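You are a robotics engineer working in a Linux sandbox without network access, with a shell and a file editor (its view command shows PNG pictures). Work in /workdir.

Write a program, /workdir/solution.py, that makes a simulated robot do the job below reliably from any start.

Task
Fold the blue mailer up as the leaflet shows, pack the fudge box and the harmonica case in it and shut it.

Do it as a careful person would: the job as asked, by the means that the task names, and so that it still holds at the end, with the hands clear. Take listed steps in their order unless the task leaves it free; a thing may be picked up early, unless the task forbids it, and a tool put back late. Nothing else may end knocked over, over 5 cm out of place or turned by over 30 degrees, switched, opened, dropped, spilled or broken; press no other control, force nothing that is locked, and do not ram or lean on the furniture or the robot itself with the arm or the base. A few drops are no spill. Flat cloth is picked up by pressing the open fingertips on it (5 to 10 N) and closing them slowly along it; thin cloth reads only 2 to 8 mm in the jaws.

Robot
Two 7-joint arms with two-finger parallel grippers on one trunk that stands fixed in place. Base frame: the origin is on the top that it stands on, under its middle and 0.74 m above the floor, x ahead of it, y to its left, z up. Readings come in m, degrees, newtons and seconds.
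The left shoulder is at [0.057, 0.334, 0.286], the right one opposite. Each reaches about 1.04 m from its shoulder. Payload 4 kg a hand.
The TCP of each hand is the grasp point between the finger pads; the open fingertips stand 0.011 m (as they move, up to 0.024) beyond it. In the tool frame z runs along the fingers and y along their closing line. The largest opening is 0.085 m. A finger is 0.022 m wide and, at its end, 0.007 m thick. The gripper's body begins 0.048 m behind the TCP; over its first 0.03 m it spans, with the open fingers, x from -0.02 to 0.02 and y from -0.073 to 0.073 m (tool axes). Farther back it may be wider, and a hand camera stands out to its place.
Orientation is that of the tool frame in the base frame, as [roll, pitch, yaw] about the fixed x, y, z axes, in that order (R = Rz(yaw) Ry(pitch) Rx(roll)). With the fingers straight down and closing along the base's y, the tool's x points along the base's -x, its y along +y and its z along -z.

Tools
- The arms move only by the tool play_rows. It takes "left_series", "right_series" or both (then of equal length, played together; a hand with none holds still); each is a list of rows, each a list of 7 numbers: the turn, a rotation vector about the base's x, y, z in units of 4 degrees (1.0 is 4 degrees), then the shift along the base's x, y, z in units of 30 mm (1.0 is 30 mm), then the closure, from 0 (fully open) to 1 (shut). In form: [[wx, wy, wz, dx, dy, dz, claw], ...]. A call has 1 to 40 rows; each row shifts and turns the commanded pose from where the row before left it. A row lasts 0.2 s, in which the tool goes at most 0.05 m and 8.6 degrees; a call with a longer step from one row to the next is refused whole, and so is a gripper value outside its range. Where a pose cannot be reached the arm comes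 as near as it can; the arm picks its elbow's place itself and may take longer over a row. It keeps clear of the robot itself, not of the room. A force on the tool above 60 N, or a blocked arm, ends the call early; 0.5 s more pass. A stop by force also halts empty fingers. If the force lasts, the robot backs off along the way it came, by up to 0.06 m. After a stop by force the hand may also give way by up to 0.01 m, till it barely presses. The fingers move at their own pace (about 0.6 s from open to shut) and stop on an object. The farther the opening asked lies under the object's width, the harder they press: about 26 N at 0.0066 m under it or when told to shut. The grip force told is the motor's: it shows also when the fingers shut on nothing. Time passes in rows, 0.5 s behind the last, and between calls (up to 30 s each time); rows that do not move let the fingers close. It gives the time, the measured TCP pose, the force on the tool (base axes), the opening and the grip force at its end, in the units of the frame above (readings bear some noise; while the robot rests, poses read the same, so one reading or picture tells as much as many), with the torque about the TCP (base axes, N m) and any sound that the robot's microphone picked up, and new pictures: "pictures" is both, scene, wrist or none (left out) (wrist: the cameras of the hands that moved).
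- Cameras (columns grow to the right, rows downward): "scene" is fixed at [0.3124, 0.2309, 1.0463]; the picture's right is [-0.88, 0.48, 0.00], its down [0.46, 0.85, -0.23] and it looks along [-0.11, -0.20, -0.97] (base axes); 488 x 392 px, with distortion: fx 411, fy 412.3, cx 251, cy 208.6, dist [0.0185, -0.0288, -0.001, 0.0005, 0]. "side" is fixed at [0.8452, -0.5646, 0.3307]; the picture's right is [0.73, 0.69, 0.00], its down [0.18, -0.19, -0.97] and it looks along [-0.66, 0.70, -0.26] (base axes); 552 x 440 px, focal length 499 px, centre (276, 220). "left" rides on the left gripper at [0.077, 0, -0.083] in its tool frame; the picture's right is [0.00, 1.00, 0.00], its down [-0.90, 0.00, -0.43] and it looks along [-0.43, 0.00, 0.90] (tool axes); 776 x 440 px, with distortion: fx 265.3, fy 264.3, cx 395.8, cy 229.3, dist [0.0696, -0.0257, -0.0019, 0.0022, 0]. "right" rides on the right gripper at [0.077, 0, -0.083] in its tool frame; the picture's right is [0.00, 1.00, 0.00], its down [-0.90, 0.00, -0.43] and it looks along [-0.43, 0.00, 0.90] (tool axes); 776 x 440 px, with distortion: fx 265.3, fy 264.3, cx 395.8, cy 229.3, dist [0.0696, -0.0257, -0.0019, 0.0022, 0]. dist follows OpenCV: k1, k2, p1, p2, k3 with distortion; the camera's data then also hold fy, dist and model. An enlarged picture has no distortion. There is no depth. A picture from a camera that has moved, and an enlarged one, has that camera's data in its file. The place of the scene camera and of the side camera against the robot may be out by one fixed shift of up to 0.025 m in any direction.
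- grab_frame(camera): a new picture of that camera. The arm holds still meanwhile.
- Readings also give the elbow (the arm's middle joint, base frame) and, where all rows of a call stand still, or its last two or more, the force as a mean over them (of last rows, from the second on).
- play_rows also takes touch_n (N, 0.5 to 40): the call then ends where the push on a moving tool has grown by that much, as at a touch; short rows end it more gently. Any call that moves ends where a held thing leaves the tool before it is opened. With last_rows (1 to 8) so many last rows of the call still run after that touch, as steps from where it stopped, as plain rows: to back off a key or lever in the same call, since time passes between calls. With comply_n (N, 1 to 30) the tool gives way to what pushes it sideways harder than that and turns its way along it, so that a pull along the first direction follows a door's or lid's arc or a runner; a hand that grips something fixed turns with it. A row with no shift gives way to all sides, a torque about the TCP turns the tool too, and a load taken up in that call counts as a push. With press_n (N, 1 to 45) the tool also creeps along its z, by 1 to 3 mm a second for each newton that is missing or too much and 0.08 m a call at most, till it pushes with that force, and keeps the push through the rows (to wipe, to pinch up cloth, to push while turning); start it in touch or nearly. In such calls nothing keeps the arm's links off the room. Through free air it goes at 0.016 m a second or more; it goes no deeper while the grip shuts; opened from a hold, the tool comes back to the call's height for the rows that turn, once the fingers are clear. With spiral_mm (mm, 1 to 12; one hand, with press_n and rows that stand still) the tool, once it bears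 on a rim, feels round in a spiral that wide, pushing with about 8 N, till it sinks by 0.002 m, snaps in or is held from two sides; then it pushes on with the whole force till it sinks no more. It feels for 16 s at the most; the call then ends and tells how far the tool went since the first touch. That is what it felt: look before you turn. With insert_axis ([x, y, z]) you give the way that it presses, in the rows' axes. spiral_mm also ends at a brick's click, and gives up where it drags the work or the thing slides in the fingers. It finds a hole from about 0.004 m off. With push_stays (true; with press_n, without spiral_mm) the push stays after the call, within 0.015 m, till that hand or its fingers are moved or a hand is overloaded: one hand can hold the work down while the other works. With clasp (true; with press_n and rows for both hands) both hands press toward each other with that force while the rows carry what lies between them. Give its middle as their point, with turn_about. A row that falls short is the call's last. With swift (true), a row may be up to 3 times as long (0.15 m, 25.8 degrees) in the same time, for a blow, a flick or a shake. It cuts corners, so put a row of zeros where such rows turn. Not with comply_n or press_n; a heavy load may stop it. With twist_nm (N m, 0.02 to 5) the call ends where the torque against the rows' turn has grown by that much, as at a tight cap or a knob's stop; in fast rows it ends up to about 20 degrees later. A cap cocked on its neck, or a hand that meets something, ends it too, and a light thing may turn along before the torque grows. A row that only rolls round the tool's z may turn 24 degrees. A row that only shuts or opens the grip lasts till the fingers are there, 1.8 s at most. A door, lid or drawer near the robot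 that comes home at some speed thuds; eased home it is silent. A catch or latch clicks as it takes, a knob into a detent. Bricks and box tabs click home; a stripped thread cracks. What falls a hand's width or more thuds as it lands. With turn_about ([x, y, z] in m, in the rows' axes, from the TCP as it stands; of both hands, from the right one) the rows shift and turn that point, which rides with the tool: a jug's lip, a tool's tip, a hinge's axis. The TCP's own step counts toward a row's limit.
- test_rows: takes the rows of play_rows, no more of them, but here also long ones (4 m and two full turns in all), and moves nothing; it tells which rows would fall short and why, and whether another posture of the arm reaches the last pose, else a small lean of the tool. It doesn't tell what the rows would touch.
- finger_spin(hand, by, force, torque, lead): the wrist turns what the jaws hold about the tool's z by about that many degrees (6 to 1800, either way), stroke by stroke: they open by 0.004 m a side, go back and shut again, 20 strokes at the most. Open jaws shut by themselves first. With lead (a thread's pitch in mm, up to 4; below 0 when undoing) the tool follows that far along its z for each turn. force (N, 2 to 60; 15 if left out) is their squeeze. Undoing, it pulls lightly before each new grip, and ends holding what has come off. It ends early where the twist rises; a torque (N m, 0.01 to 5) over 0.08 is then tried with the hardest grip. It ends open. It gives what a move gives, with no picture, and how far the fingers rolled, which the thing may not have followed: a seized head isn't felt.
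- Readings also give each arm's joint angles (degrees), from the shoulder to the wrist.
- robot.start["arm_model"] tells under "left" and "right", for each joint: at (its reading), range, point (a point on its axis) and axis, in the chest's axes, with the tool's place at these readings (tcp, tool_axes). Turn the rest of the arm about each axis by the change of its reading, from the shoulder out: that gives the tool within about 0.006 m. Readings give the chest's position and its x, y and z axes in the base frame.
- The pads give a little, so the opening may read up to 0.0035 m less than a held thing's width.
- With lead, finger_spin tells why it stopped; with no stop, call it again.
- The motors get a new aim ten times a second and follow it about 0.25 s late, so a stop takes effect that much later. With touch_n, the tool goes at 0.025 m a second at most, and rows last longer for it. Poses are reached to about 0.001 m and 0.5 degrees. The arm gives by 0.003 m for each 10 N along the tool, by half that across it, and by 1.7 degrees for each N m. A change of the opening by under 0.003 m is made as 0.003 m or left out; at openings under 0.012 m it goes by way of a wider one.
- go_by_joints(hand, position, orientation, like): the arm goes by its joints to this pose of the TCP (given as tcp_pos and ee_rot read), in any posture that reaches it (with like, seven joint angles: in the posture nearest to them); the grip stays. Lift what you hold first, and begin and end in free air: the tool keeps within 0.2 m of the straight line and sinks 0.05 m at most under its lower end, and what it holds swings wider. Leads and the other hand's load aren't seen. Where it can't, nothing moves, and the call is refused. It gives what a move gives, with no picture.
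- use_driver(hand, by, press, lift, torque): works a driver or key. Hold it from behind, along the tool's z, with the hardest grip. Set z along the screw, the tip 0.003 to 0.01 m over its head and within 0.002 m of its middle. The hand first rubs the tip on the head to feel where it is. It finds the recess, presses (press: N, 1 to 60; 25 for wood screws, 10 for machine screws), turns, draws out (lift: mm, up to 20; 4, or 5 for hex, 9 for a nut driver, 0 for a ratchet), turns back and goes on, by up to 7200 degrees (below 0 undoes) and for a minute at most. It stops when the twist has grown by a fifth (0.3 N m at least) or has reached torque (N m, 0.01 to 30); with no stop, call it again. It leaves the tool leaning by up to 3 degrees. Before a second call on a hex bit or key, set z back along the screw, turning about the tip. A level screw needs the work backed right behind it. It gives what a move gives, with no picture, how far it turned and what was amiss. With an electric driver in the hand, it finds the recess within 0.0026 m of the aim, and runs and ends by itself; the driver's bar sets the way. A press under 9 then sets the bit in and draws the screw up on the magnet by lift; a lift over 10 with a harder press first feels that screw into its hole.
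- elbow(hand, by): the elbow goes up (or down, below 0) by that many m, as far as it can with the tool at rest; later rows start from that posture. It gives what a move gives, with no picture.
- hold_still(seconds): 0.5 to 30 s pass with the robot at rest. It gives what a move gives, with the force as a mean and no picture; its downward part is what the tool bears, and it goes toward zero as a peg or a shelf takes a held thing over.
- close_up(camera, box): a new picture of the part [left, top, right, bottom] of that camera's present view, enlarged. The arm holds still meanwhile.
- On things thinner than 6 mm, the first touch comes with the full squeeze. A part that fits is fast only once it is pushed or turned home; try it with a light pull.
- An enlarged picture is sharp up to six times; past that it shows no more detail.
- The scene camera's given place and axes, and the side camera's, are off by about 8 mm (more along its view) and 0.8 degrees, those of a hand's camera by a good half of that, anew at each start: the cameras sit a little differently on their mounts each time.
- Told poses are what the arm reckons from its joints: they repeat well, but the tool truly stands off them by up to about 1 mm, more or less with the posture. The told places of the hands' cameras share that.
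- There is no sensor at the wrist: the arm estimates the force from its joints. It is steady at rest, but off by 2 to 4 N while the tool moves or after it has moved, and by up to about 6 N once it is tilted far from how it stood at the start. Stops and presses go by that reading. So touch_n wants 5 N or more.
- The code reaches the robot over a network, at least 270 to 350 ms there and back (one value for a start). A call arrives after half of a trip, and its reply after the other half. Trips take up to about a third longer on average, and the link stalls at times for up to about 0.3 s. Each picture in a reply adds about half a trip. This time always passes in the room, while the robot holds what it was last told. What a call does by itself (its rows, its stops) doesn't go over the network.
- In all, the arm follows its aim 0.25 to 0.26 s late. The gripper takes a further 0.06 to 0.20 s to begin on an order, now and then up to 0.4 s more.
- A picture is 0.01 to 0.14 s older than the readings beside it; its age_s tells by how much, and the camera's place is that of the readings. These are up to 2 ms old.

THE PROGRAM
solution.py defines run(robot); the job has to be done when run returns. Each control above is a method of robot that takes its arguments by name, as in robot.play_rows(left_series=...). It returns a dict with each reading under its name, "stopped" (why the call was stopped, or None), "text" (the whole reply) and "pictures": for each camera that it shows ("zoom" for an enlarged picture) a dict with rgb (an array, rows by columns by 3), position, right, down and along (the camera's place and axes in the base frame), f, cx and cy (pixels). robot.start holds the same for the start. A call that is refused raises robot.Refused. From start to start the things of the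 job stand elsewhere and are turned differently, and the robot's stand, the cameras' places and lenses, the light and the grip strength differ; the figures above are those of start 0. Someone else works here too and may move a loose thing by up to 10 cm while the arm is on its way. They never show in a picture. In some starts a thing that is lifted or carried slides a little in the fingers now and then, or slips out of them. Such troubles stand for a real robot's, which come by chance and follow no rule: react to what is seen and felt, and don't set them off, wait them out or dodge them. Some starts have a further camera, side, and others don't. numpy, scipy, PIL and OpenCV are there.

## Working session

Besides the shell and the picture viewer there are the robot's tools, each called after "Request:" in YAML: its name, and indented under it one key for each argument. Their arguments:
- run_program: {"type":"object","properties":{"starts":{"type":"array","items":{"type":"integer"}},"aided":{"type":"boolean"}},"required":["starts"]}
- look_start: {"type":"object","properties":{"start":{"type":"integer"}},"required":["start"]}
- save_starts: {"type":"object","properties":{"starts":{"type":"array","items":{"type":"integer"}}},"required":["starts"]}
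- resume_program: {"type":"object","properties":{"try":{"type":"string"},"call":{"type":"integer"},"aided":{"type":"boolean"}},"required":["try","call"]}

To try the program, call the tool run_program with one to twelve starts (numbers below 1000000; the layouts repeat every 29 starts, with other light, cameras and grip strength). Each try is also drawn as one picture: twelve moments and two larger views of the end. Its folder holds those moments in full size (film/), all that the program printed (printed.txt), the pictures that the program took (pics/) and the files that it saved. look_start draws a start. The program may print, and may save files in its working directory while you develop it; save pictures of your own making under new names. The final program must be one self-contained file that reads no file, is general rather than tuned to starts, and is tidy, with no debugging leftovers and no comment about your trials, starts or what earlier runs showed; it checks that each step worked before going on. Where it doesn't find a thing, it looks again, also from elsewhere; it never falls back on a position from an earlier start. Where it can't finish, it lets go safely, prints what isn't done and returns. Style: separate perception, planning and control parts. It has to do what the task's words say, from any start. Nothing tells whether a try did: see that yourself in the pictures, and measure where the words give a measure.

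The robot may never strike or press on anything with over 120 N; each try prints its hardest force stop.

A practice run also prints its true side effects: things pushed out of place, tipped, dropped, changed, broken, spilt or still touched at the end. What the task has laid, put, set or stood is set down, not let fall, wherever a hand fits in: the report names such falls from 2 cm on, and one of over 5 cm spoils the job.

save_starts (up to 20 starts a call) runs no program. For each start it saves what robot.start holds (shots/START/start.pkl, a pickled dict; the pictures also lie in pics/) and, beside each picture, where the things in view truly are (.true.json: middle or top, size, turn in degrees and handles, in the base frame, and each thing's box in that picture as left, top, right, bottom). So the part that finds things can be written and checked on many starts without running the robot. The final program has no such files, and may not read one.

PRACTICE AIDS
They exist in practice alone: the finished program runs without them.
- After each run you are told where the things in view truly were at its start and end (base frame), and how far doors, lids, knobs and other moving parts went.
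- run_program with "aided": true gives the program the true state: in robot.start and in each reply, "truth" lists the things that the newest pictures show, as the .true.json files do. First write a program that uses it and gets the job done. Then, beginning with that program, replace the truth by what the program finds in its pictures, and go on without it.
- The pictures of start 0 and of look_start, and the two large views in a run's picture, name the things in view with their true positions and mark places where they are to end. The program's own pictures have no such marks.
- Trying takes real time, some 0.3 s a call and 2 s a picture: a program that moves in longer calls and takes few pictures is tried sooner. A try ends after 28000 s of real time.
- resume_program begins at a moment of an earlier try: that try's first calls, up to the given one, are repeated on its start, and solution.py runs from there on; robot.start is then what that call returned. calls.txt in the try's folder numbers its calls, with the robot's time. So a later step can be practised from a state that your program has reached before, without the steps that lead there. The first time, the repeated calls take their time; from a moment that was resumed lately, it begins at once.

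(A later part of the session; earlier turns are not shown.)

Request:
run_program:
  starts: [60,62,64,66,68,69,71,74,76,77,80,83]
  aided: true

```text
start 60: the program ran to its end; ended at 713 s after 212 calls; force stops 0; side effects: none; picture: runs/055_start60/film.png
truly, at the start (base frame, m): blue mailer middle [0.226, 0.034, 0.002], turned 107.0 degrees; fudge box middle [0.174, -0.298, 0.011], turned -90.0 degrees; blue mailer inside top [0.222, 0.033, 0.003], turned 107.0 degrees; harmonica case middle [0.246, 0.406, 0.011], turned -93.0 degrees; blue mailer left front ear middle [0.339, -0.045, 0.002], turned to -0.0 degrees (shut 90.0, open 0.0); blue mailer right front ear middle [0.276, 0.163, 0.002], turned to -0.0 degrees (shut 90.0, open 0.0); blue mailer left wall top middle [0.272, -0.116, 0.002], turned to 0.0 degrees (shut 90.0, open 0.0); blue mailer left outer wall middle [0.261, -0.082, 0.002], turned to -0.0 degrees (shut 90.0, open 0.0); blue mailer left inner wall middle [0.282, -0.15, 0.002], turned to 0.0 degrees (shut 90.0, open 0.0); blue mailer front wall middle [0.309, 0.059, 0.002], turned to 0.0 degrees (shut 90.0, open 0.0); blue mailer left back ear middle [0.176, -0.095, 0.002], turned to 0.0 degrees (shut 90.0, open 0.0); blue mailer right wall top middle [0.181, 0.184, 0.002], turned to 0.0 degrees (shut 90.0, open 0.0); blue mailer right outer wall middle [0.191, 0.15, 0.002], turned to -0.0 degrees (shut 90.0, open 0.0); blue mailer right inner wall middle [0.171, 0.218, 0.002], turned to 0.0 degrees (shut 90.0, open 0.0); blue mailer back wall middle [0.143, 0.009, 0.002], turned to -0.0 degrees (shut 90.0, open 0.0); blue mailer left lid wing middle [0.091, -0.112, 0.002], turned to 0.0 degrees (shut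 90.0, open 0.0)
truly, at the end (base frame, m): blue mailer middle [0.261, 0.006, 0.002], turned 90.0 degrees; fudge box middle [0.263, 0.007, 0.014], turned -90.0 degrees; blue mailer inside top [0.257, 0.006, 0.003], turned 90.0 degrees; harmonica case middle [0.259, 0.005, 0.035], turned 90.0 degrees; blue mailer left wall top middle [0.262, -0.08, 0.067], turned to 85.8 degrees (shut 90.0, open 0.0); blue mailer right wall top middle [0.261, 0.091, 0.066], turned to 91.9 degrees (shut 90.0, open 0.0); blue mailer left front ear middle [0.292, -0.079, 0.033], turned to 89.5 degrees (shut 90.0, open 0.0); blue mailer right front ear middle [0.292, 0.091, 0.033], turned to 89.5 degrees (shut 90.0, open 0.0); blue mailer left outer wall middle [0.262, -0.083, 0.034], turned to 89.6 degrees (shut 90.0, open 0.0); blue mailer right outer wall middle [0.261, 0.094, 0.034], turned to 89.6 degrees (shut 90.0, open 0.0); blue mailer left lid wing middle [0.261, -0.067, 0.041], turned to 99.9 degrees (shut 90.0, open 0.0); blue mailer left inner wall middle [0.262, -0.076, 0.035], turned to 93.5 degrees (shut 90.0, open 0.0); blue mailer right lid wing middle [0.26, 0.079, 0.041], turned to 100.0 degrees (shut 90.0, open 0.0); blue mailer right inner wall middle [0.261, 0.087, 0.034], turned to 87.5 degrees (shut 90.0, open 0.0); blue mailer left back ear middle [0.232, -0.08, 0.032], turned to 89.5 degrees (shut 90.0, open 0.0); blue mailer right back ear middle [0.232, 0.091, 0.032], turned to 89.5 degrees (shut 90.0, open 0.0)
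truly, parts that move: blue mailer left front ear turns from 90 (shut) to 0 (open) degrees: -0 at the start, -17.8 to 121.6 on the way, 89.5 at the end; blue mailer right front ear turns from 90 (shut) to 0 (open) degrees: -0 at the start, -17.8 to 122.2 on the way, 89.5 at the end; blue mailer left wall top turns from 90 (shut) to 0 (open) degrees: 0 at the start, -0.5 to 89.1 on the way, 85.8 at the end; blue mailer left outer wall turns from 90 (shut) to 0 (open) degrees: -0 at the start, -0.2 to 90.5 on the way, 89.6 at the end; blue mailer left inner wall turns from 90 (shut) to 0 (open) degrees: 0 at the start, 0 to 133.3 on the way, 93.5 at the end; blue mailer front wall turns from 90 (shut) to 0 (open) degrees: 0 at the start, -6.2 to 143.4 on the way, 89.2 at the end; blue mailer left back ear turns from 90 (shut) to 0 (open) degrees: 0 at the start, -18.9 to 131.9 on the way, 89.5 at the end; blue mailer right wall top turns from 90 (shut) to 0 (open) degrees: 0 at the start, 0 to 94.8 on the way, 91.9 at the end

start 62: the program ran to its end; ended at 806 s after 241 calls; force stops 0; side effects: none; picture: runs/055_start62/film.png
truly, at the start (base frame, m): blue mailer middle [0.162, 0.117, 0.002], turned 116.0 degrees; fudge box middle [0.123, -0.216, 0.011], turned -155.0 degrees; blue mailer inside top [0.158, 0.115, 0.003], turned 116.0 degrees; harmonica case middle [0.204, 0.455, 0.011], turned -137.0 degrees; blue mailer left front ear middle [0.286, 0.055, 0.002], turned to -0.0 degrees (shut 90.0, open 0.0); blue mailer left wall top middle [0.229, -0.025, 0.002], turned to 0.0 degrees (shut 90.0, open 0.0); blue mailer left inner wall middle [0.245, -0.057, 0.002], turned to 0.0 degrees (shut 90.0, open 0.0); blue mailer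 left outer wall middle [0.214, 0.007, 0.002], turned to -0.0 degrees (shut 90.0, open 0.0); blue mailer front wall middle [0.24, 0.154, 0.002], turned to 0.0 degrees (shut 90.0, open 0.0); blue mailer left back ear middle [0.132, -0.018, 0.002], turned to 0.0 degrees (shut 90.0, open 0.0); blue mailer right front ear middle [0.192, 0.251, 0.002], turned to -0.0 degrees (shut 90.0, open 0.0); blue mailer back wall middle [0.084, 0.079, 0.002], turned to -0.0 degrees (shut 90.0, open 0.0); blue mailer right outer wall middle [0.11, 0.226, 0.002], turned to -0.0 degrees (shut 90.0, open 0.0); blue mailer left lid wing middle [0.051, -0.048, 0.002], turned to 0.0 degrees (shut 90.0, open 0.0)
truly, at the end (base frame, m): blue mailer middle [0.257, 0.008, 0.002], turned 90.0 degrees; fudge box middle [0.261, 0.01, 0.014], turned -89.0 degrees; blue mailer inside top [0.253, 0.008, 0.003], turned 90.0 degrees; harmonica case middle [0.256, 0.007, 0.035], turned 90.0 degrees; blue mailer left wall top middle [0.257, -0.078, 0.067], turned to 89.5 degrees (shut 90.0, open 0.0); blue mailer right wall top middle [0.258, 0.093, 0.066], turned to 91.6 degrees (shut 90.0, open 0.0); blue mailer left front ear middle [0.287, -0.078, 0.033], turned to 89.5 degrees (shut 90.0, open 0.0); blue mailer right front ear middle [0.288, 0.093, 0.033], turned to 89.5 degrees (shut 90.0, open 0.0); blue mailer left outer wall middle [0.257, -0.081, 0.034], turned to 89.6 degrees (shut 90.0, open 0.0); blue mailer right outer wall middle [0.258, 0.096, 0.034], turned to 89.6 degrees (shut 90.0, open 0.0); blue mailer left lid wing middle [0.256, -0.065, 0.041], turned to 99.9 degrees (shut 90.0, open 0.0); blue mailer left inner wall middle [0.257, -0.074, 0.035], turned to 89.8 degrees (shut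 90.0, open 0.0); blue mailer right lid wing middle [0.256, 0.08, 0.041], turned to 99.8 degrees (shut 90.0, open 0.0); blue mailer right inner wall middle [0.258, 0.089, 0.034], turned to 87.7 degrees (shut 90.0, open 0.0); blue mailer left back ear middle [0.227, -0.078, 0.032], turned to 89.5 degrees (shut 90.0, open 0.0); blue mailer right back ear middle [0.228, 0.093, 0.032], turned to 89.5 degrees (shut 90.0, open 0.0)
truly, parts that move: blue mailer left front ear turns from 90 (shut) to 0 (open) degrees: -0 at the start, -18.4 to 122.6 on the way, 89.5 at the end; blue mailer left wall top turns from 90 (shut) to 0 (open) degrees: 0 at the start, -0.5 to 93 on the way, 89.5 at the end; blue mailer left inner wall turns from 90 (shut) to 0 (open) degrees: 0 at the start, 0 to 135.3 on the way, 89.8 at the end; blue mailer left outer wall turns from 90 (shut) to 0 (open) degrees: -0 at the start, -0.5 to 90.4 on the way, 89.6 at the end; blue mailer front wall turns from 90 (shut) to 0 (open) degrees: 0 at the start, -7.3 to 143.7 on the way, 89.2 at the end; blue mailer left back ear turns from 90 (shut) to 0 (open) degrees: 0 at the start, -16.9 to 134.9 on the way, 89.5 at the end; blue mailer right front ear turns from 90 (shut) to 0 (open) degrees: -0 at the start, -18.4 to 107.9 on the way, 89.5 at the end; blue mailer back wall turns from 90 (shut) to 0 (open) degrees: -0 at the start, -0 to 144 on the way, 91.1 at the end

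start 64: the program ran to its end; ended at 750 s after 220 calls; force stops 0; side effects: none; picture: runs/055_start64/film.png
truly, at the start (base frame, m): blue mailer middle [0.166, 0.154, 0.002], turned 88.0 degrees; fudge box middle [0.069, -0.172, 0.011], turned -34.0 degrees; blue mailer inside top [0.162, 0.154, 0.003], turned 88.0 degrees; harmonica case middle [0.257, 0.479, 0.011], turned 123.0 degrees; blue mailer left front ear middle [0.247, 0.042, 0.002], turned to -0.0 degrees (shut 90.0, open 0.0); blue mailer front wall middle [0.252, 0.151, 0.002], turned to 0.0 degrees (shut 90.0, open 0.0); blue mailer left outer wall middle [0.162, 0.033, 0.002], turned to -0.0 degrees (shut 90.0, open 0.0); blue mailer left wall top middle [0.161, -0.003, 0.002], turned to 0.0 degrees (shut 90.0, open 0.0); blue mailer left inner wall middle [0.16, -0.038, 0.002], turned to 0.0 degrees (shut 90.0, open 0.0); blue mailer right front ear middle [0.255, 0.26, 0.002], turned to -0.0 degrees (shut 90.0, open 0.0); blue mailer left back ear middle [0.077, 0.048, 0.002], turned to 0.0 degrees (shut 90.0, open 0.0); blue mailer right outer wall middle [0.17, 0.275, 0.002], turned to -0.0 degrees (shut 90.0, open 0.0); blue mailer back wall middle [0.079, 0.157, 0.002], turned to -0.0 degrees (shut 90.0, open 0.0); blue mailer right inner wall middle [0.173, 0.346, 0.002], turned to 0.0 degrees (shut 90.0, open 0.0); blue mailer right wall top middle [0.171, 0.311, 0.002], turned to 0.0 degrees (shut 90.0, open 0.0)
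truly, at the end (base frame, m): blue mailer middle [0.264, 0.001, 0.002], turned 95.0 degrees; fudge box middle [0.268, 0.002, 0.014], turned 95.0 degrees; blue mailer inside top [0.26, 0.001, 0.003], turned 95.0 degrees; harmonica case middle [0.264, 0.006, 0.035], turned -85.0 degrees; blue mailer left wall top middle [0.271, -0.084, 0.067], turned to 87.0 degrees (shut 90.0, open 0.0); blue mailer right wall top middle [0.257, 0.086, 0.067], turned to 90.4 degrees (shut 90.0, open 0.0); blue mailer left front ear middle [0.302, -0.081, 0.033], turned to 89.5 degrees (shut 90.0, open 0.0); blue mailer right front ear middle [0.287, 0.089, 0.033], turned to 89.5 degrees (shut 90.0, open 0.0); blue mailer left outer wall middle [0.272, -0.087, 0.034], turned to 89.6 degrees (shut 90.0, open 0.0); blue mailer left lid wing middle [0.269, -0.071, 0.041], turned to 99.8 degrees (shut 90.0, open 0.0); blue mailer left inner wall middle [0.271, -0.08, 0.035], turned to 92.4 degrees (shut 90.0, open 0.0); blue mailer right outer wall middle [0.257, 0.09, 0.034], turned to 89.6 degrees (shut 90.0, open 0.0); blue mailer right lid wing middle [0.257, 0.074, 0.041], turned to 99.8 degrees (shut 90.0, open 0.0); blue mailer right inner wall middle [0.257, 0.082, 0.035], turned to 88.9 degrees (shut 90.0, open 0.0); blue mailer left back ear middle [0.242, -0.086, 0.032], turned to 89.5 degrees (shut 90.0, open 0.0); blue mailer right back ear middle [0.228, 0.084, 0.032], turned to 89.5 degrees (shut 90.0, open 0.0)
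truly, parts that move: blue mailer left front ear turns from 90 (shut) to 0 (open) degrees: -0 at the start, -18.2 to 121.8 on the way, 89.5 at the end; blue mailer front wall turns from 90 (shut) to 0 (open) degrees: 0 at the start, -6.9 to 143.6 on the way, 89.3 at the end; blue mailer left outer wall turns from 90 (shut) to 0 (open) degrees: -0 at the start, -0 to 90.4 on the way, 89.6 at the end; blue mailer left wall top turns from 90 (shut) to 0 (open) degrees: 0 at the start, -0.5 to 91.1 on the way, 87 at the end; blue mailer left inner wall turns from 90 (shut) to 0 (open) degrees: 0 at the start, 0 to 134.8 on the way, 92.4 at the end; blue mailer right front ear turns from 90 (shut) to 0 (open) degrees: -0 at the start, -18.2 to 111.5 on the way, 89.5 at the end; blue mailer left back ear turns from 90 (shut) to 0 (open) degrees: 0 at the start, -20.3 to 131.3 on the way, 89.5 at the end; blue mailer right outer wall turns from 90 (shut) to 0 (open) degrees: -0 at the start, -0.1 to 90.4 on the way, 89.6 at the end

start 66: the program ran to its end; ended at 445 s after 134 calls; force stops 0; side effects: none; picture: runs/055_start66/film.png
truly, at the start (base frame, m): blue mailer middle [0.26, 0.055, 0.002], turned 119.0 degrees; fudge box middle [0.211, -0.35, 0.011], turned -89.0 degrees; blue mailer inside top [0.257, 0.053, 0.003], turned 119.0 degrees; harmonica case middle [0.283, 0.412, 0.011], turned 75.0 degrees; blue mailer left wall top middle [0.337, -0.082, 0.002], turned to 0.0 degrees (shut 90.0, open 0.0); blue mailer left outer wall middle [0.319, -0.05, 0.002], turned to -0.0 degrees (shut 90.0, open 0.0); blue mailer left front ear middle [0.388, 0.002, 0.002], turned to -0.0 degrees (shut 90.0, open 0.0); blue mailer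 left inner wall middle [0.354, -0.112, 0.002], turned to 0.0 degrees (shut 90.0, open 0.0); blue mailer left back ear middle [0.239, -0.081, 0.002], turned to 0.0 degrees (shut 90.0, open 0.0); blue mailer front wall middle [0.335, 0.097, 0.002], turned to 0.0 degrees (shut 90.0, open 0.0); blue mailer back wall middle [0.185, 0.013, 0.002], turned to -0.0 degrees (shut 90.0, open 0.0); blue mailer right front ear middle [0.281, 0.192, 0.002], turned to -0.0 degrees (shut 90.0, open 0.0); blue mailer left lid wing middle [0.16, -0.117, 0.002], turned to 0.0 degrees (shut 90.0, open 0.0); blue mailer lid middle [0.111, -0.029, 0.002], turned to -0.0 degrees (shut 90.0, open 0.0); blue mailer right outer wall middle [0.201, 0.161, 0.002], turned to -0.0 degrees (shut 90.0, open 0.0); blue mailer right back ear middle [0.133, 0.108, 0.002], turned to 0.0 degrees (shut 90.0, open 0.0)
truly, at the end (base frame, m): blue mailer middle [0.27, 0.012, 0.002], turned 90.0 degrees; fudge box middle [0.266, -0.321, 0.011], turned 4.0 degrees; blue mailer inside top [0.266, 0.012, 0.003], turned 90.0 degrees; harmonica case middle [0.283, 0.412, 0.011], turned 75.0 degrees; blue mailer tuck flap middle [0.184, 0.012, 0.198], turned to 0.8 degrees (shut 90.0, open 0.0); blue mailer right lid wing middle [0.196, 0.113, 0.117], turned to 0.1 degrees (shut 90.0, open 0.0); blue mailer left lid wing middle [0.197, -0.089, 0.117], turned to 0.5 degrees (shut 90.0, open 0.0); blue mailer lid middle [0.196, 0.012, 0.117], turned to 1.1 degrees (shut 90.0, open 0.0); blue mailer right front ear middle [0.331, 0.12, 0.032], turned to -12.1 degrees (shut 90.0, open 0.0); blue mailer left front ear middle [0.33, -0.096, 0.032], turned to -12.1 degrees (shut 90.0, open 0.0); blue mailer right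 back ear middle [0.207, 0.121, 0.032], turned to -7.1 degrees (shut 90.0, open 0.0); blue mailer left back ear middle [0.207, -0.097, 0.032], turned to -7.1 degrees (shut 90.0, open 0.0); blue mailer front wall middle [0.326, 0.012, 0.034], turned to 86.6 degrees (shut 90.0, open 0.0); blue mailer back wall middle [0.21, 0.012, 0.034], turned to 80.1 degrees (shut 90.0, open 0.0); blue mailer left wall top middle [0.27, -0.145, 0.002], turned to 0.5 degrees (shut 90.0, open 0.0); blue mailer left outer wall middle [0.27, -0.109, 0.002], turned to 0.0 degrees (shut 90.0, open 0.0)
truly, parts that move: blue mailer left wall top turns from 90 (shut) to 0 (open) degrees: 0 at the start, -0.4 to 0.5 on the way, 0.5 at the end; blue mailer left outer wall turns from 90 (shut) to 0 (open) degrees: -0 at the start, -0 to 0.6 on the way, 0 at the end; blue mailer left front ear turns from 90 (shut) to 0 (open) degrees: -0 at the start, -26.1 to 0.1 on the way, -12.1 at the end; blue mailer left inner wall turns from 90 (shut) to 0 (open) degrees: 0 at the start, 0 to 0.5 on the way, 0.3 at the end; blue mailer left back ear turns from 90 (shut) to 0 (open) degrees: 0 at the start, -19.6 to 0.6 on the way, -7.1 at the end; blue mailer front wall turns from 90 (shut) to 0 (open) degrees: 0 at the start, -6.2 to 146.1 on the way, 86.6 at the end; blue mailer back wall turns from 90 (shut) to 0 (open) degrees: -0 at the start, -0.1 to 144.9 on the way, 80.1 at the end; blue mailer right front ear turns from 90 (shut) to 0 (open) degrees: -0 at the start, -26.1 to 0.1 on the way, -12.1 at the end

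start 68: the program ran to its end; ended at 556 s after 165 calls; force stops 0; side effects: none; picture: runs/055_start68/film.png
truly, at the start (base frame, m): blue mailer middle [0.257, 0.104, 0.002], turned 83.0 degrees; fudge box middle [0.096, -0.209, 0.011], turned 55.0 degrees; blue mailer inside top [0.253, 0.104, 0.003], turned 83.0 degrees; harmonica case middle [0.18, 0.355, 0.011], turned 180.0 degrees; blue mailer left front ear middle [0.328, -0.015, 0.002], turned to -0.0 degrees (shut 90.0, open 0.0); blue mailer front wall middle [0.342, 0.093, 0.002], turned to 0.0 degrees (shut 90.0, open 0.0); blue mailer left outer wall middle [0.242, -0.017, 0.002], turned to -0.0 degrees (shut 90.0, open 0.0); blue mailer left wall top middle [0.237, -0.052, 0.002], turned to 0.0 degrees (shut 90.0, open 0.0); blue mailer right front ear middle [0.355, 0.201, 0.002], turned to -0.0 degrees (shut 90.0, open 0.0); blue mailer left inner wall middle [0.233, -0.087, 0.002], turned to 0.0 degrees (shut 90.0, open 0.0); blue mailer right inner wall middle [0.281, 0.294, 0.002], turned to 0.0 degrees (shut 90.0, open 0.0); blue mailer left back ear middle [0.159, 0.006, 0.002], turned to 0.0 degrees (shut 90.0, open 0.0); blue mailer back wall middle [0.171, 0.114, 0.002], turned to -0.0 degrees (shut 90.0, open 0.0); blue mailer right outer wall middle [0.272, 0.224, 0.002], turned to -0.0 degrees (shut 90.0, open 0.0); blue mailer right wall top middle [0.276, 0.259, 0.002], turned to 0.0 degrees (shut 90.0, open 0.0); blue mailer right back ear middle [0.186, 0.222, 0.002], turned to 0.0 degrees (shut 90.0, open 0.0)
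truly, at the end (base frame, m): blue mailer middle [0.274, 0.008, 0.002], turned 89.0 degrees; fudge box middle [0.267, -0.32, 0.011], turned 4.0 degrees; blue mailer inside top [0.27, 0.008, 0.003], turned 89.0 degrees; harmonica case middle [0.254, 0.377, 0.011], turned -168.0 degrees; blue mailer tuck flap middle [0.196, 0.01, 0.199], turned to 0.9 degrees (shut 90.0, open 0.0); blue mailer right lid wing middle [0.21, 0.111, 0.118], turned to 4.8 degrees (shut 90.0, open 0.0); blue mailer left lid wing middle [0.204, -0.091, 0.118], turned to -0.3 degrees (shut 90.0, open 0.0); blue mailer lid middle [0.206, 0.01, 0.118], turned to -0.5 degrees (shut 90.0, open 0.0); blue mailer right inner wall middle [0.277, 0.116, 0.075], turned to 71.0 degrees (shut 90.0, open 0.0); blue mailer right wall top middle [0.277, 0.141, 0.053], turned to 25.9 degrees (shut 90.0, open 0.0); blue mailer right back ear middle [0.242, 0.096, 0.035], turned to 85.9 degrees (shut 90.0, open 0.0); blue mailer right front ear middle [0.31, 0.096, 0.035], turned to 81.9 degrees (shut 90.0, open 0.0); blue mailer left front ear middle [0.306, -0.08, 0.035], turned to 83.4 degrees (shut 90.0, open 0.0); blue mailer left back ear middle [0.239, -0.077, 0.035], turned to 88.1 degrees (shut 90.0, open 0.0); blue mailer right outer wall middle [0.277, 0.119, 0.026], turned to 47.6 degrees (shut 90.0, open 0.0); blue mailer back wall middle [0.217, 0.01, 0.034], turned to 83.2 degrees (shut 90.0, open 0.0)
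truly, parts that move: blue mailer left front ear turns from 90 (shut) to 0 (open) degrees: -0 at the start, -18.3 to 120 on the way, 83.4 at the end; blue mailer front wall turns from 90 (shut) to 0 (open) degrees: 0 at the start, -6.7 to 143.7 on the way, 83.7 at the end; blue mailer left outer wall turns from 90 (shut) to 0 (open) degrees: -0 at the start, -0 to 0.6 on the way, -0 at the end; blue mailer left wall top turns from 90 (shut) to 0 (open) degrees: 0 at the start, -0.5 to 0.4 on the way, 0.3 at the end; blue mailer right front ear turns from 90 (shut) to 0 (open) degrees: -0 at the start, -18.3 to 112.8 on the way, 81.9 at the end; blue mailer left inner wall turns from 90 (shut) to 0 (open) degrees: 0 at the start, 0 to 0.6 on the way, 0.4 at the end; blue mailer right inner wall turns from 90 (shut) to 0 (open) degrees: 0 at the start, 0 to 124.8 on the way, 71 at the end; blue mailer left back ear turns from 90 (shut) to 0 (open) degrees: 0 at the start, -21.8 to 133.7 on the way, 88.1 at the end

start 69: the program ran to its end; ended at 150 s after 51 calls; force stops 0; side effects: none; picture: runs/055_start69/film.png
truly, at the start (base frame, m): blue mailer middle [0.164, 0.186, 0.002], turned 82.0 degrees; fudge box middle [0.012, -0.136, 0.011], turned 157.0 degrees; blue mailer inside top [0.16, 0.187, 0.003], turned 82.0 degrees; harmonica case middle [0.202, 0.479, 0.011], turned -42.0 degrees; blue mailer left front ear middle [0.233, 0.067, 0.002], turned to -0.0 degrees (shut 90.0, open 0.0); blue mailer front wall middle [0.249, 0.174, 0.002], turned to 0.0 degrees (shut 90.0, open 0.0); blue mailer left outer wall middle [0.147, 0.066, 0.002], turned to -0.0 degrees (shut 90.0, open 0.0); blue mailer left wall top middle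 [0.143, 0.031, 0.002], turned to 0.0 degrees (shut 90.0, open 0.0); blue mailer left inner wall middle [0.138, -0.004, 0.002], turned to 0.0 degrees (shut 90.0, open 0.0); blue mailer right front ear middle [0.263, 0.282, 0.002], turned to -0.0 degrees (shut 90.0, open 0.0); blue mailer left back ear middle [0.065, 0.09, 0.002], turned to 0.0 degrees (shut 90.0, open 0.0); blue mailer right outer wall middle [0.18, 0.306, 0.002], turned to -0.0 degrees (shut 90.0, open 0.0); blue mailer back wall middle [0.078, 0.198, 0.002], turned to -0.0 degrees (shut 90.0, open 0.0); blue mailer right wall top middle [0.185, 0.342, 0.002], turned to 0.0 degrees (shut 90.0, open 0.0); blue mailer right inner wall middle [0.19, 0.376, 0.002], turned to 0.0 degrees (shut 90.0, open 0.0)
truly, at the end (base frame, m): blue mailer middle [0.164, 0.186, 0.002], turned 82.0 degrees; fudge box middle [0.012, -0.136, 0.011], turned 157.0 degrees; blue mailer inside top [0.16, 0.187, 0.003], turned 82.0 degrees; harmonica case middle [0.202, 0.479, 0.011], turned -42.0 degrees; blue mailer front wall middle [0.249, 0.174, 0.002], turned to 0.0 degrees (shut 90.0, open 0.0); blue mailer left front ear middle [0.233, 0.067, 0.002], turned to -0.0 degrees (shut 90.0, open 0.0); blue mailer right front ear middle [0.263, 0.282, 0.002], turned to -0.0 degrees (shut 90.0, open 0.0); blue mailer left outer wall middle [0.147, 0.066, 0.002], turned to -0.0 degrees (shut 90.0, open 0.0); blue mailer left wall top middle [0.143, 0.031, 0.002], turned to 0.0 degrees (shut 90.0, open 0.0); blue mailer right outer wall middle [0.18, 0.306, 0.002], turned to -0.0 degrees (shut 90.0, open 0.0); blue mailer left inner wall middle [0.138, -0.004, 0.002], turned to 0.0 degrees (shut 90.0, open 0.0); blue mailer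 back wall middle [0.078, 0.198, 0.002], turned to -0.0 degrees (shut 90.0, open 0.0); blue mailer left back ear middle [0.065, 0.09, 0.002], turned to 0.0 degrees (shut 90.0, open 0.0); blue mailer right wall top middle [0.185, 0.342, 0.002], turned to 0.0 degrees (shut 90.0, open 0.0); blue mailer right back ear middle [0.094, 0.305, 0.002], turned to 0.0 degrees (shut 90.0, open 0.0); blue mailer right inner wall middle [0.19, 0.376, 0.002], turned to 0.0 degrees (shut 90.0, open 0.0)
truly, parts that move: blue mailer left front ear turns from 90 (shut) to 0 (open) degrees: -0 at the start, -0 to -0 on the way, -0 at the end; blue mailer front wall turns from 90 (shut) to 0 (open) degrees: 0 at the start, 0 to 0 on the way, 0 at the end; blue mailer left outer wall turns from 90 (shut) to 0 (open) degrees: -0 at the start, -0 to -0 on the way, -0 at the end; blue mailer left wall top turns from 90 (shut) to 0 (open) degrees: 0 at the start, 0 to 0 on the way, 0 at the end; blue mailer left inner wall turns from 90 (shut) to 0 (open) degrees: 0 at the start, 0 to 0 on the way, 0 at the end; blue mailer right front ear turns from 90 (shut) to 0 (open) degrees: -0 at the start, -0 to -0 on the way, -0 at the end; blue mailer left back ear turns from 90 (shut) to 0 (open) degrees: 0 at the start, 0 to 0 on the way, 0 at the end; blue mailer right outer wall turns from 90 (shut) to 0 (open) degrees: -0 at the start, -0 to -0 on the way, -0 at the end

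start 71: the program ran to its end; ended at 746 s after 215 calls; force stops 0; side effects: none; picture: runs/055_start71/film.png
truly, at the start (base frame, m): blue mailer middle [0.177, 0.138, 0.002], turned 81.0 degrees; fudge box middle [0.066, -0.151, 0.011], turned -65.0 degrees; blue mailer inside top [0.173, 0.138, 0.003], turned 81.0 degrees; harmonica case middle [0.21, 0.475, 0.011], turned 119.0 degrees; blue mailer left front ear middle [0.244, 0.017, 0.002], turned to -0.0 degrees (shut 90.0, open 0.0); blue mailer front wall middle [0.262, 0.124, 0.002], turned to 0.0 degrees (shut 90.0, open 0.0); blue mailer right front ear middle [0.278, 0.232, 0.002], turned to -0.0 degrees (shut 90.0, open 0.0); blue mailer left outer wall middle [0.158, 0.018, 0.002], turned to -0.0 degrees (shut 90.0, open 0.0); blue mailer left wall top middle [0.153, -0.017, 0.002], turned to 0.0 degrees (shut 90.0, open 0.0); blue mailer left inner wall middle [0.147, -0.052, 0.002], turned to 0.0 degrees (shut 90.0, open 0.0); blue mailer right outer wall middle [0.196, 0.257, 0.002], turned to -0.0 degrees (shut 90.0, open 0.0); blue mailer left back ear middle [0.076, 0.043, 0.002], turned to 0.0 degrees (shut 90.0, open 0.0); blue mailer back wall middle [0.091, 0.151, 0.002], turned to -0.0 degrees (shut 90.0, open 0.0); blue mailer right inner wall middle [0.207, 0.328, 0.002], turned to 0.0 degrees (shut 90.0, open 0.0); blue mailer right wall top middle [0.201, 0.293, 0.002], turned to 0.0 degrees (shut 90.0, open 0.0); blue mailer right back ear middle [0.11, 0.258, 0.002], turned to 0.0 degrees (shut 90.0, open 0.0)
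truly, at the end (base frame, m): blue mailer middle [0.263, 0.002, 0.002], turned 93.0 degrees; fudge box middle [0.266, 0.001, 0.014], turned 92.0 degrees; blue mailer inside top [0.259, 0.002, 0.003], turned 93.0 degrees; harmonica case middle [0.264, 0.004, 0.035], turned -87.0 degrees; blue mailer left wall top middle [0.267, -0.083, 0.067], turned to 86.2 degrees (shut 90.0, open 0.0); blue mailer right wall top middle [0.26, 0.087, 0.066], turned to 92.1 degrees (shut 90.0, open 0.0); blue mailer left front ear middle [0.298, -0.082, 0.033], turned to 89.5 degrees (shut 90.0, open 0.0); blue mailer right front ear middle [0.29, 0.088, 0.033], turned to 89.5 degrees (shut 90.0, open 0.0); blue mailer left outer wall middle [0.267, -0.087, 0.034], turned to 89.6 degrees (shut 90.0, open 0.0); blue mailer left lid wing middle [0.265, -0.071, 0.041], turned to 99.9 degrees (shut 90.0, open 0.0); blue mailer left inner wall middle [0.267, -0.079, 0.035], turned to 93.1 degrees (shut 90.0, open 0.0); blue mailer right outer wall middle [0.259, 0.09, 0.034], turned to 89.6 degrees (shut 90.0, open 0.0); blue mailer right lid wing middle [0.259, 0.075, 0.041], turned to 99.9 degrees (shut 90.0, open 0.0); blue mailer right inner wall middle [0.26, 0.083, 0.034], turned to 87.3 degrees (shut 90.0, open 0.0); blue mailer left back ear middle [0.238, -0.084, 0.032], turned to 89.5 degrees (shut 90.0, open 0.0); blue mailer right back ear middle [0.23, 0.086, 0.032], turned to 89.5 degrees (shut 90.0, open 0.0)
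truly, parts that move: blue mailer left front ear turns from 90 (shut) to 0 (open) degrees: -0 at the start, -16.6 to 121 on the way, 89.5 at the end; blue mailer front wall turns from 90 (shut) to 0 (open) degrees: 0 at the start, -6.4 to 143 on the way, 89.2 at the end; blue mailer right front ear turns from 90 (shut) to 0 (open) degrees: -0 at the start, -16.6 to 120.9 on the way, 89.5 at the end; blue mailer left outer wall turns from 90 (shut) to 0 (open) degrees: -0 at the start, -0 to 90.4 on the way, 89.6 at the end; blue mailer left wall top turns from 90 (shut) to 0 (open) degrees: 0 at the start, -0.5 to 89.7 on the way, 86.2 at the end; blue mailer left inner wall turns from 90 (shut) to 0 (open) degrees: 0 at the start, 0 to 135.1 on the way, 93.1 at the end; blue mailer right outer wall turns from 90 (shut) to 0 (open) degrees: -0 at the start, -0.1 to 90.4 on the way, 89.6 at the end; blue mailer left back ear turns from 90 (shut) to 0 (open) degrees: 0 at the start, -20.6 to 133.8 on the way, 89.5 at the end

start 74: the program ran to its end; ended at 739 s after 221 calls; force stops 0; side effects: none; picture: runs/055_start74/film.png
truly, at the start (base frame, m): blue mailer middle [0.155, 0.077, 0.002], turned 102.0 degrees; fudge box middle [0.198, -0.301, 0.011], turned -93.0 degrees; blue mailer inside top [0.151, 0.077, 0.003], turned 102.0 degrees; harmonica case middle [0.219, 0.339, 0.011], turned -155.0 degrees; blue mailer left front ear middle [0.261, -0.011, 0.002], turned to -0.0 degrees (shut 90.0, open 0.0); blue mailer left inner wall middle [0.195, -0.11, 0.002], turned to 0.0 degrees (shut 90.0, open 0.0); blue mailer left wall top middle [0.188, -0.076, 0.002], turned to 0.0 degrees (shut 90.0, open 0.0); blue mailer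 front wall middle [0.239, 0.095, 0.002], turned to 0.0 degrees (shut 90.0, open 0.0); blue mailer left outer wall middle [0.18, -0.041, 0.002], turned to -0.0 degrees (shut 90.0, open 0.0)
truly, at the end (base frame, m): blue mailer middle [0.267, 0.005, 0.002], turned 90.0 degrees; fudge box middle [0.27, 0.006, 0.014], turned 89.0 degrees; blue mailer inside top [0.263, 0.005, 0.003], turned 90.0 degrees; harmonica case middle [0.268, 0.006, 0.035], turned 90.0 degrees; blue mailer left wall top middle [0.266, -0.08, 0.067], turned to 89.6 degrees (shut 90.0, open 0.0); blue mailer right wall top middle [0.267, 0.09, 0.066], turned to 91.9 degrees (shut 90.0, open 0.0); blue mailer left front ear middle [0.297, -0.08, 0.033], turned to 89.5 degrees (shut 90.0, open 0.0); blue mailer right front ear middle [0.297, 0.09, 0.033], turned to 89.5 degrees (shut 90.0, open 0.0); blue mailer left outer wall middle [0.266, -0.083, 0.034], turned to 89.6 degrees (shut 90.0, open 0.0); blue mailer right outer wall middle [0.267, 0.094, 0.034], turned to 89.6 degrees (shut 90.0, open 0.0); blue mailer left lid wing middle [0.265, -0.068, 0.041], turned to 99.7 degrees (shut 90.0, open 0.0); blue mailer left inner wall middle [0.266, -0.076, 0.035], turned to 89.8 degrees (shut 90.0, open 0.0); blue mailer right lid wing middle [0.266, 0.078, 0.041], turned to 99.9 degrees (shut 90.0, open 0.0); blue mailer right inner wall middle [0.267, 0.086, 0.034], turned to 87.4 degrees (shut 90.0, open 0.0); blue mailer left back ear middle [0.237, -0.08, 0.032], turned to 89.5 degrees (shut 90.0, open 0.0); blue mailer right back ear middle [0.237, 0.09, 0.032], turned to 89.5 degrees (shut 90.0, open 0.0)
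truly, parts that move: blue mailer left front ear turns from 90 (shut) to 0 (open) degrees: -0 at the start, -18.5 to 120.8 on the way, 89.5 at the end; blue mailer left inner wall turns from 90 (shut) to 0 (open) degrees: 0 at the start, 0 to 136 on the way, 89.8 at the end; blue mailer left wall top turns from 90 (shut) to 0 (open) degrees: 0 at the start, -0.5 to 92.8 on the way, 89.6 at the end; blue mailer front wall turns from 90 (shut) to 0 (open) degrees: 0 at the start, -6.3 to 143.8 on the way, 89.2 at the end; blue mailer left outer wall turns from 90 (shut) to 0 (open) degrees: -0 at the start, -0 to 90.4 on the way, 89.6 at the end; blue mailer left back ear turns from 90 (shut) to 0 (open) degrees: 0 at the start, -19.1 to 133 on the way, 89.5 at the end; blue mailer left lid wing turns from 90 (shut) to 0 (open) degrees: 0 at the start, -0.3 to 172 on the way, 99.7 at the end; blue mailer right front ear turns from 90 (shut) to 0 (open) degrees: -0 at the start, -18.5 to 117.8 on the way, 89.5 at the end

start 76: the program ran to its end; ended at 723 s after 207 calls; force stops 0; side effects: none; picture: runs/055_start76/film.png
truly, at the start (base frame, m): blue mailer middle [0.207, 0.123, 0.002], turned 93.0 degrees; fudge box middle [0.04, -0.151, 0.011], turned -2.0 degrees; blue mailer inside top [0.203, 0.123, 0.003], turned 93.0 degrees; harmonica case middle [0.22, 0.429, 0.011], turned 171.0 degrees; blue mailer left front ear middle [0.297, 0.018, 0.002], turned to -0.0 degrees (shut 90.0, open 0.0); blue mailer front wall middle [0.293, 0.127, 0.002], turned to 0.0 degrees (shut 90.0, open 0.0); blue mailer left outer wall middle [0.212, 0.002, 0.002], turned to -0.0 degrees (shut 90.0, open 0.0); blue mailer left wall top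 middle [0.214, -0.034, 0.002], turned to 0.0 degrees (shut 90.0, open 0.0); blue mailer left inner wall middle [0.215, -0.069, 0.002], turned to 0.0 degrees (shut 90.0, open 0.0); blue mailer right front ear middle [0.287, 0.235, 0.002], turned to -0.0 degrees (shut 90.0, open 0.0); blue mailer right inner wall middle [0.199, 0.315, 0.002], turned to 0.0 degrees (shut 90.0, open 0.0); blue mailer left back ear middle [0.127, 0.01, 0.002], turned to 0.0 degrees (shut 90.0, open 0.0); blue mailer right wall top middle [0.2, 0.28, 0.002], turned to 0.0 degrees (shut 90.0, open 0.0); blue mailer back wall middle [0.12, 0.119, 0.002], turned to -0.0 degrees (shut 90.0, open 0.0); blue mailer right outer wall middle [0.202, 0.244, 0.002], turned to -0.0 degrees (shut 90.0, open 0.0)
truly, at the end (base frame, m): blue mailer middle [0.265, 0.007, 0.002], turned 91.0 degrees; fudge box middle [0.269, 0.006, 0.014], turned 91.0 degrees; blue mailer inside top [0.261, 0.007, 0.003], turned 91.0 degrees; harmonica case middle [0.268, 0.012, 0.035], turned 91.0 degrees; blue mailer left wall top middle [0.267, -0.078, 0.067], turned to 89.9 degrees (shut 90.0, open 0.0); blue mailer right wall top middle [0.264, 0.092, 0.066], turned to 91.6 degrees (shut 90.0, open 0.0); blue mailer left front ear middle [0.298, -0.077, 0.033], turned to 89.5 degrees (shut 90.0, open 0.0); blue mailer right front ear middle [0.294, 0.093, 0.033], turned to 89.5 degrees (shut 90.0, open 0.0); blue mailer left outer wall middle [0.267, -0.081, 0.034], turned to 89.6 degrees (shut 90.0, open 0.0); blue mailer left lid wing middle [0.266, -0.066, 0.041], turned to 99.8 degrees (shut 90.0, open 0.0); blue mailer left inner wall middle [0.267, -0.074, 0.035], turned to 89.5 degrees (shut 90.0, open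 0.0); blue mailer right outer wall middle [0.263, 0.096, 0.034], turned to 89.6 degrees (shut 90.0, open 0.0); blue mailer right lid wing middle [0.263, 0.08, 0.041], turned to 99.8 degrees (shut 90.0, open 0.0); blue mailer right inner wall middle [0.264, 0.089, 0.034], turned to 87.8 degrees (shut 90.0, open 0.0); blue mailer left back ear middle [0.238, -0.078, 0.032], turned to 89.5 degrees (shut 90.0, open 0.0); blue mailer right back ear middle [0.234, 0.092, 0.032], turned to 89.5 degrees (shut 90.0, open 0.0)
truly, parts that move: blue mailer left front ear turns from 90 (shut) to 0 (open) degrees: -0 at the start, -17.5 to 120.5 on the way, 89.5 at the end; blue mailer front wall turns from 90 (shut) to 0 (open) degrees: 0 at the start, -6.6 to 143.4 on the way, 89.2 at the end; blue mailer left outer wall turns from 90 (shut) to 0 (open) degrees: -0 at the start, -0.1 to 90.4 on the way, 89.6 at the end; blue mailer left wall top turns from 90 (shut) to 0 (open) degrees: 0 at the start, -0.5 to 93.3 on the way, 89.9 at the end; blue mailer left inner wall turns from 90 (shut) to 0 (open) degrees: 0 at the start, 0 to 136.1 on the way, 89.5 at the end; blue mailer right front ear turns from 90 (shut) to 0 (open) degrees: -0 at the start, -17.5 to 119.8 on the way, 89.5 at the end; blue mailer right inner wall turns from 90 (shut) to 0 (open) degrees: 0 at the start, 0 to 136.5 on the way, 87.8 at the end; blue mailer left back ear turns from 90 (shut) to 0 (open) degrees: 0 at the start, -19.1 to 131.9 on the way, 89.5 at the end

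start 77: the program ran to its end; ended at 700 s after 200 calls; force stops 0; side effects: none; picture: runs/055_start77/film.png
truly, at the start (base frame, m): blue mailer middle [0.242, 0.064, 0.002], turned 95.0 degrees; fudge box middle [0.004, -0.212, 0.011], turned 74.0 degrees; blue mailer inside top [0.238, 0.063, 0.003], turned 95.0 degrees; harmonica case middle [0.236, 0.364, 0.011], turned 4.0 degrees; blue mailer left front ear middle [0.335, -0.038, 0.002], turned to -0.0 degrees (shut 90.0, open 0.0); blue mailer front wall middle [0.328, 0.071, 0.002], turned to 0.0 degrees (shut 90.0, open 0.0); blue mailer left outer wall middle [0.252, -0.057, 0.002], turned to -0.0 degrees (shut 90.0, open 0.0); blue mailer left wall top middle [0.255, -0.093, 0.002], turned to 0.0 degrees (shut 90.0, open 0.0); blue mailer left inner wall middle [0.257, -0.128, 0.002], turned to 0.0 degrees (shut 90.0, open 0.0); blue mailer right front ear middle [0.318, 0.179, 0.002], turned to -0.0 degrees (shut 90.0, open 0.0); blue mailer left back ear middle [0.166, -0.052, 0.002], turned to 0.0 degrees (shut 90.0, open 0.0); blue mailer back wall middle [0.155, 0.057, 0.002], turned to -0.0 degrees (shut 90.0, open 0.0); blue mailer right outer wall middle [0.232, 0.184, 0.002], turned to -0.0 degrees (shut 90.0, open 0.0); blue mailer right wall top middle [0.229, 0.22, 0.002], turned to 0.0 degrees (shut 90.0, open 0.0); blue mailer right back ear middle [0.148, 0.165, 0.002], turned to 0.0 degrees (shut 90.0, open 0.0); blue mailer right inner wall middle [0.226, 0.255, 0.002], turned to 0.0 degrees (shut 90.0, open 0.0)
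truly, at the end (base frame, m): blue mailer middle [0.262, 0.004, 0.002], turned 88.0 degrees; fudge box middle [0.265, 0.007, 0.014], turned 89.0 degrees; blue mailer inside top [0.258, 0.005, 0.003], turned 88.0 degrees; harmonica case middle [0.26, 0.006, 0.035], turned -92.0 degrees; blue mailer left wall top middle [0.259, -0.081, 0.067], turned to 88.6 degrees (shut 90.0, open 0.0); blue mailer right wall top middle [0.265, 0.09, 0.067], turned to 89.8 degrees (shut 90.0, open 0.0); blue mailer left front ear middle [0.289, -0.082, 0.033], turned to 89.5 degrees (shut 90.0, open 0.0); blue mailer right front ear middle [0.295, 0.088, 0.033], turned to 89.5 degrees (shut 90.0, open 0.0); blue mailer left outer wall middle [0.259, -0.084, 0.034], turned to 89.6 degrees (shut 90.0, open 0.0); blue mailer right outer wall middle [0.265, 0.093, 0.034], turned to 89.6 degrees (shut 90.0, open 0.0); blue mailer left lid wing middle [0.258, -0.068, 0.041], turned to 99.9 degrees (shut 90.0, open 0.0); blue mailer left inner wall middle [0.259, -0.077, 0.035], turned to 90.8 degrees (shut 90.0, open 0.0); blue mailer right lid wing middle [0.263, 0.077, 0.041], turned to 100.0 degrees (shut 90.0, open 0.0); blue mailer right inner wall middle [0.265, 0.086, 0.035], turned to 89.6 degrees (shut 90.0, open 0.0); blue mailer left back ear middle [0.229, -0.08, 0.032], turned to 89.5 degrees (shut 90.0, open 0.0); blue mailer right back ear middle [0.235, 0.091, 0.032], turned to 89.5 degrees (shut 90.0, open 0.0)
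truly, parts that move: blue mailer left front ear turns from 90 (shut) to 0 (open) degrees: -0 at the start, -18 to 120.9 on the way, 89.5 at the end; blue mailer front wall turns from 90 (shut) to 0 (open) degrees: 0 at the start, -6.7 to 143.6 on the way, 89.2 at the end; blue mailer left outer wall turns from 90 (shut) to 0 (open) degrees: -0 at the start, -0 to 90.4 on the way, 89.6 at the end; blue mailer left wall top turns from 90 (shut) to 0 (open) degrees: 0 at the start, -0.5 to 92.2 on the way, 88.6 at the end; blue mailer left inner wall turns from 90 (shut) to 0 (open) degrees: 0 at the start, 0 to 132.9 on the way, 90.8 at the end; blue mailer right front ear turns from 90 (shut) to 0 (open) degrees: -0 at the start, -18 to 121.4 on the way, 89.5 at the end; blue mailer left back ear turns from 90 (shut) to 0 (open) degrees: 0 at the start, -19.7 to 131.7 on the way, 89.5 at the end; blue mailer back wall turns from 90 (shut) to 0 (open) degrees: -0 at the start, -0.1 to 145.2 on the way, 91.1 at the end

start 80: the program ran to its end; ended at 724 s after 212 calls; force stops 0; side effects: none; picture: runs/055_start80/film.png
truly, at the start (base frame, m): blue mailer middle [0.262, -0.09, 0.002], turned 105.0 degrees; fudge box middle [0.247, -0.449, 0.011], turned 115.0 degrees; blue mailer inside top [0.258, -0.091, 0.003], turned 105.0 degrees; harmonica case middle [0.114, 0.152, 0.011], turned -84.0 degrees; peg middle [0.326, -0.69, 0.008], turned 178.0 degrees; peg middle [0.331, -0.75, 0.008], turned -175.0 degrees; peg middle [0.326, -0.82, 0.008], turned 168.0 degrees; blue mailer front wall middle [0.345, -0.068, 0.002], turned to 0.0 degrees (shut 90.0, open 0.0); folded teal t-shirt middle [0.133, -0.705, 0.031], turned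 91.0 degrees; blue mailer right front ear middle [0.316, 0.037, 0.002], turned to -0.0 degrees (shut 90.0, open 0.0); blue mailer left front ear middle [0.372, -0.174, 0.002], turned to -0.0 degrees (shut 90.0, open 0.0); folded blue t-shirt middle [0.13, -0.709, 0.01], turned 89.0 degrees; blue mailer left inner wall middle [0.311, -0.276, 0.002], turned to 0.0 degrees (shut 90.0, open 0.0)
truly, at the end (base frame, m): blue mailer middle [0.26, 0.005, 0.002], turned 91.0 degrees; fudge box middle [0.263, 0.003, 0.014], turned -89.0 degrees; blue mailer inside top [0.256, 0.005, 0.003], turned 91.0 degrees; harmonica case middle [0.259, 0.007, 0.035], turned 91.0 degrees; blue mailer left wall top middle [0.261, -0.081, 0.067], turned to 87.9 degrees (shut 90.0, open 0.0); blue mailer right wall top middle [0.259, 0.09, 0.066], turned to 92.0 degrees (shut 90.0, open 0.0); blue mailer left front ear middle [0.292, -0.08, 0.033], turned to 89.5 degrees (shut 90.0, open 0.0); blue mailer right front ear middle [0.289, 0.09, 0.033], turned to 89.5 degrees (shut 90.0, open 0.0); blue mailer left outer wall middle [0.261, -0.084, 0.034], turned to 89.6 degrees (shut 90.0, open 0.0); blue mailer left lid wing middle [0.26, -0.068, 0.041], turned to 99.8 degrees (shut 90.0, open 0.0); blue mailer left inner wall middle [0.261, -0.077, 0.035], turned to 91.5 degrees (shut 90.0, open 0.0); blue mailer right outer wall middle [0.259, 0.093, 0.034], turned to 89.6 degrees (shut 90.0, open 0.0); blue mailer right lid wing middle [0.258, 0.078, 0.041], turned to 99.9 degrees (shut 90.0, open 0.0); blue mailer right inner wall middle [0.259, 0.086, 0.034], turned to 87.4 degrees (shut 90.0, open 0.0); blue mailer left back ear middle [0.232, -0.081, 0.032], turned to 89.5 degrees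 (shut 90.0, open 0.0); blue mailer right back ear middle [0.229, 0.089, 0.032], turned to 89.5 degrees (shut 90.0, open 0.0)
truly, parts that move: blue mailer front wall turns from 90 (shut) to 0 (open) degrees: 0 at the start, -6.4 to 143.5 on the way, 89.2 at the end; blue mailer right front ear turns from 90 (shut) to 0 (open) degrees: -0 at the start, -18 to 116.7 on the way, 89.5 at the end; blue mailer left front ear turns from 90 (shut) to 0 (open) degrees: -0 at the start, -18 to 119 on the way, 89.5 at the end; blue mailer left inner wall turns from 90 (shut) to 0 (open) degrees: 0 at the start, 0 to 135.5 on the way, 91.5 at the end; blue mailer right inner wall turns from 90 (shut) to 0 (open) degrees: 0 at the start, 0 to 137.2 on the way, 87.4 at the end; blue mailer right wall top turns from 90 (shut) to 0 (open) degrees: 0 at the start, 0 to 94.9 on the way, 92 at the end; blue mailer right outer wall turns from 90 (shut) to 0 (open) degrees: -0 at the start, -0.1 to 90.5 on the way, 89.6 at the end; blue mailer right back ear turns from 90 (shut) to 0 (open) degrees: 0 at the start, -20.2 to 131.4 on the way, 89.5 at the end

start 83: the program ran to its end; ended at 789 s after 243 calls; force stops 0; side effects: none; picture: runs/055_start83/film.png
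truly, at the start (base frame, m): blue mailer middle [0.21, -0.049, 0.002], turned 82.0 degrees; fudge box middle [0.206, -0.41, 0.011], turned -134.0 degrees; blue mailer inside top [0.206, -0.049, 0.003], turned 82.0 degrees; harmonica case middle [0.08, 0.219, 0.011], turned 40.0 degrees; blue mailer right front ear middle [0.31, 0.046, 0.002], turned to -0.0 degrees (shut 90.0, open 0.0); blue mailer front wall middle [0.295, -0.062, 0.002], turned to 0.0 degrees (shut 90.0, open 0.0); blue mailer right outer wall middle [0.228, 0.07, 0.002], turned to -0.0 degrees (shut 90.0, open 0.0); blue mailer right wall top middle [0.233, 0.106, 0.002], turned to 0.0 degrees (shut 90.0, open 0.0); blue mailer right inner wall middle [0.238, 0.141, 0.002], turned to 0.0 degrees (shut 90.0, open 0.0); blue mailer left front ear middle [0.279, -0.169, 0.002], turned to -0.0 degrees (shut 90.0, open 0.0); blue mailer right back ear middle [0.142, 0.071, 0.002], turned to 0.0 degrees (shut 90.0, open 0.0); peg middle [0.276, -0.64, 0.008], turned 178.0 degrees; blue mailer left outer wall middle [0.193, -0.169, 0.002], turned to -0.0 degrees (shut 90.0, open 0.0); blue mailer back wall middle [0.124, -0.037, 0.002], turned to -0.0 degrees (shut 90.0, open 0.0); blue mailer left inner wall middle [0.182, -0.239, 0.002], turned to 0.0 degrees (shut 90.0, open 0.0); blue mailer left wall top middle [0.187, -0.204, 0.002], turned to 0.0 degrees (shut 90.0, open 0.0)
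truly, at the end (base frame, m): blue mailer middle [0.266, 0.003, 0.002], turned 92.0 degrees; fudge box middle [0.27, -0.001, 0.014], turned -88.0 degrees; blue mailer inside top [0.262, 0.002, 0.003], turned 92.0 degrees; harmonica case middle [0.269, 0.007, 0.035], turned -88.0 degrees; blue mailer left wall top middle [0.269, -0.083, 0.067], turned to 88.7 degrees (shut 90.0, open 0.0); blue mailer right wall top middle [0.263, 0.088, 0.066], turned to 91.9 degrees (shut 90.0, open 0.0); blue mailer left front ear middle [0.299, -0.081, 0.033], turned to 89.5 degrees (shut 90.0, open 0.0); blue mailer right front ear middle [0.294, 0.089, 0.033], turned to 89.5 degrees (shut 90.0, open 0.0); blue mailer left outer wall middle [0.269, -0.086, 0.034], turned to 89.6 degrees (shut 90.0, open 0.0); blue mailer left lid wing middle [0.267, -0.07, 0.041], turned to 99.8 degrees (shut 90.0, open 0.0); blue mailer left inner wall middle [0.269, -0.079, 0.035], turned to 90.6 degrees (shut 90.0, open 0.0); blue mailer right outer wall middle [0.263, 0.091, 0.034], turned to 89.6 degrees (shut 90.0, open 0.0); blue mailer right lid wing middle [0.262, 0.075, 0.041], turned to 99.8 degrees (shut 90.0, open 0.0); blue mailer right inner wall middle [0.263, 0.084, 0.034], turned to 87.5 degrees (shut 90.0, open 0.0); blue mailer left back ear middle [0.239, -0.083, 0.032], turned to 89.5 degrees (shut 90.0, open 0.0); blue mailer right back ear middle [0.234, 0.087, 0.032], turned to 89.5 degrees (shut 90.0, open 0.0)
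truly, parts that move: blue mailer right front ear turns from 90 (shut) to 0 (open) degrees: -0 at the start, -14.6 to 117.1 on the way, 89.5 at the end; blue mailer front wall turns from 90 (shut) to 0 (open) degrees: 0 at the start, -7.5 to 142.3 on the way, 89.3 at the end; blue mailer right outer wall turns from 90 (shut) to 0 (open) degrees: -0 at the start, -0.1 to 90.4 on the way, 89.6 at the end; blue mailer right wall top turns from 90 (shut) to 0 (open) degrees: 0 at the start, 0 to 94.8 on the way, 91.9 at the end; blue mailer right inner wall turns from 90 (shut) to 0 (open) degrees: 0 at the start, 0 to 133 on the way, 87.5 at the end; blue mailer left front ear turns from 90 (shut) to 0 (open) degrees: -0 at the start, -14.6 to 111.3 on the way, 89.5 at the end; blue mailer right back ear turns from 90 (shut) to 0 (open) degrees: 0 at the start, -21.1 to 128.5 on the way, 89.5 at the end; blue mailer left outer wall turns from 90 (shut) to 0 (open) degrees: -0 at the start, -0.1 to 90.5 on the way, 89.6 at the end
```

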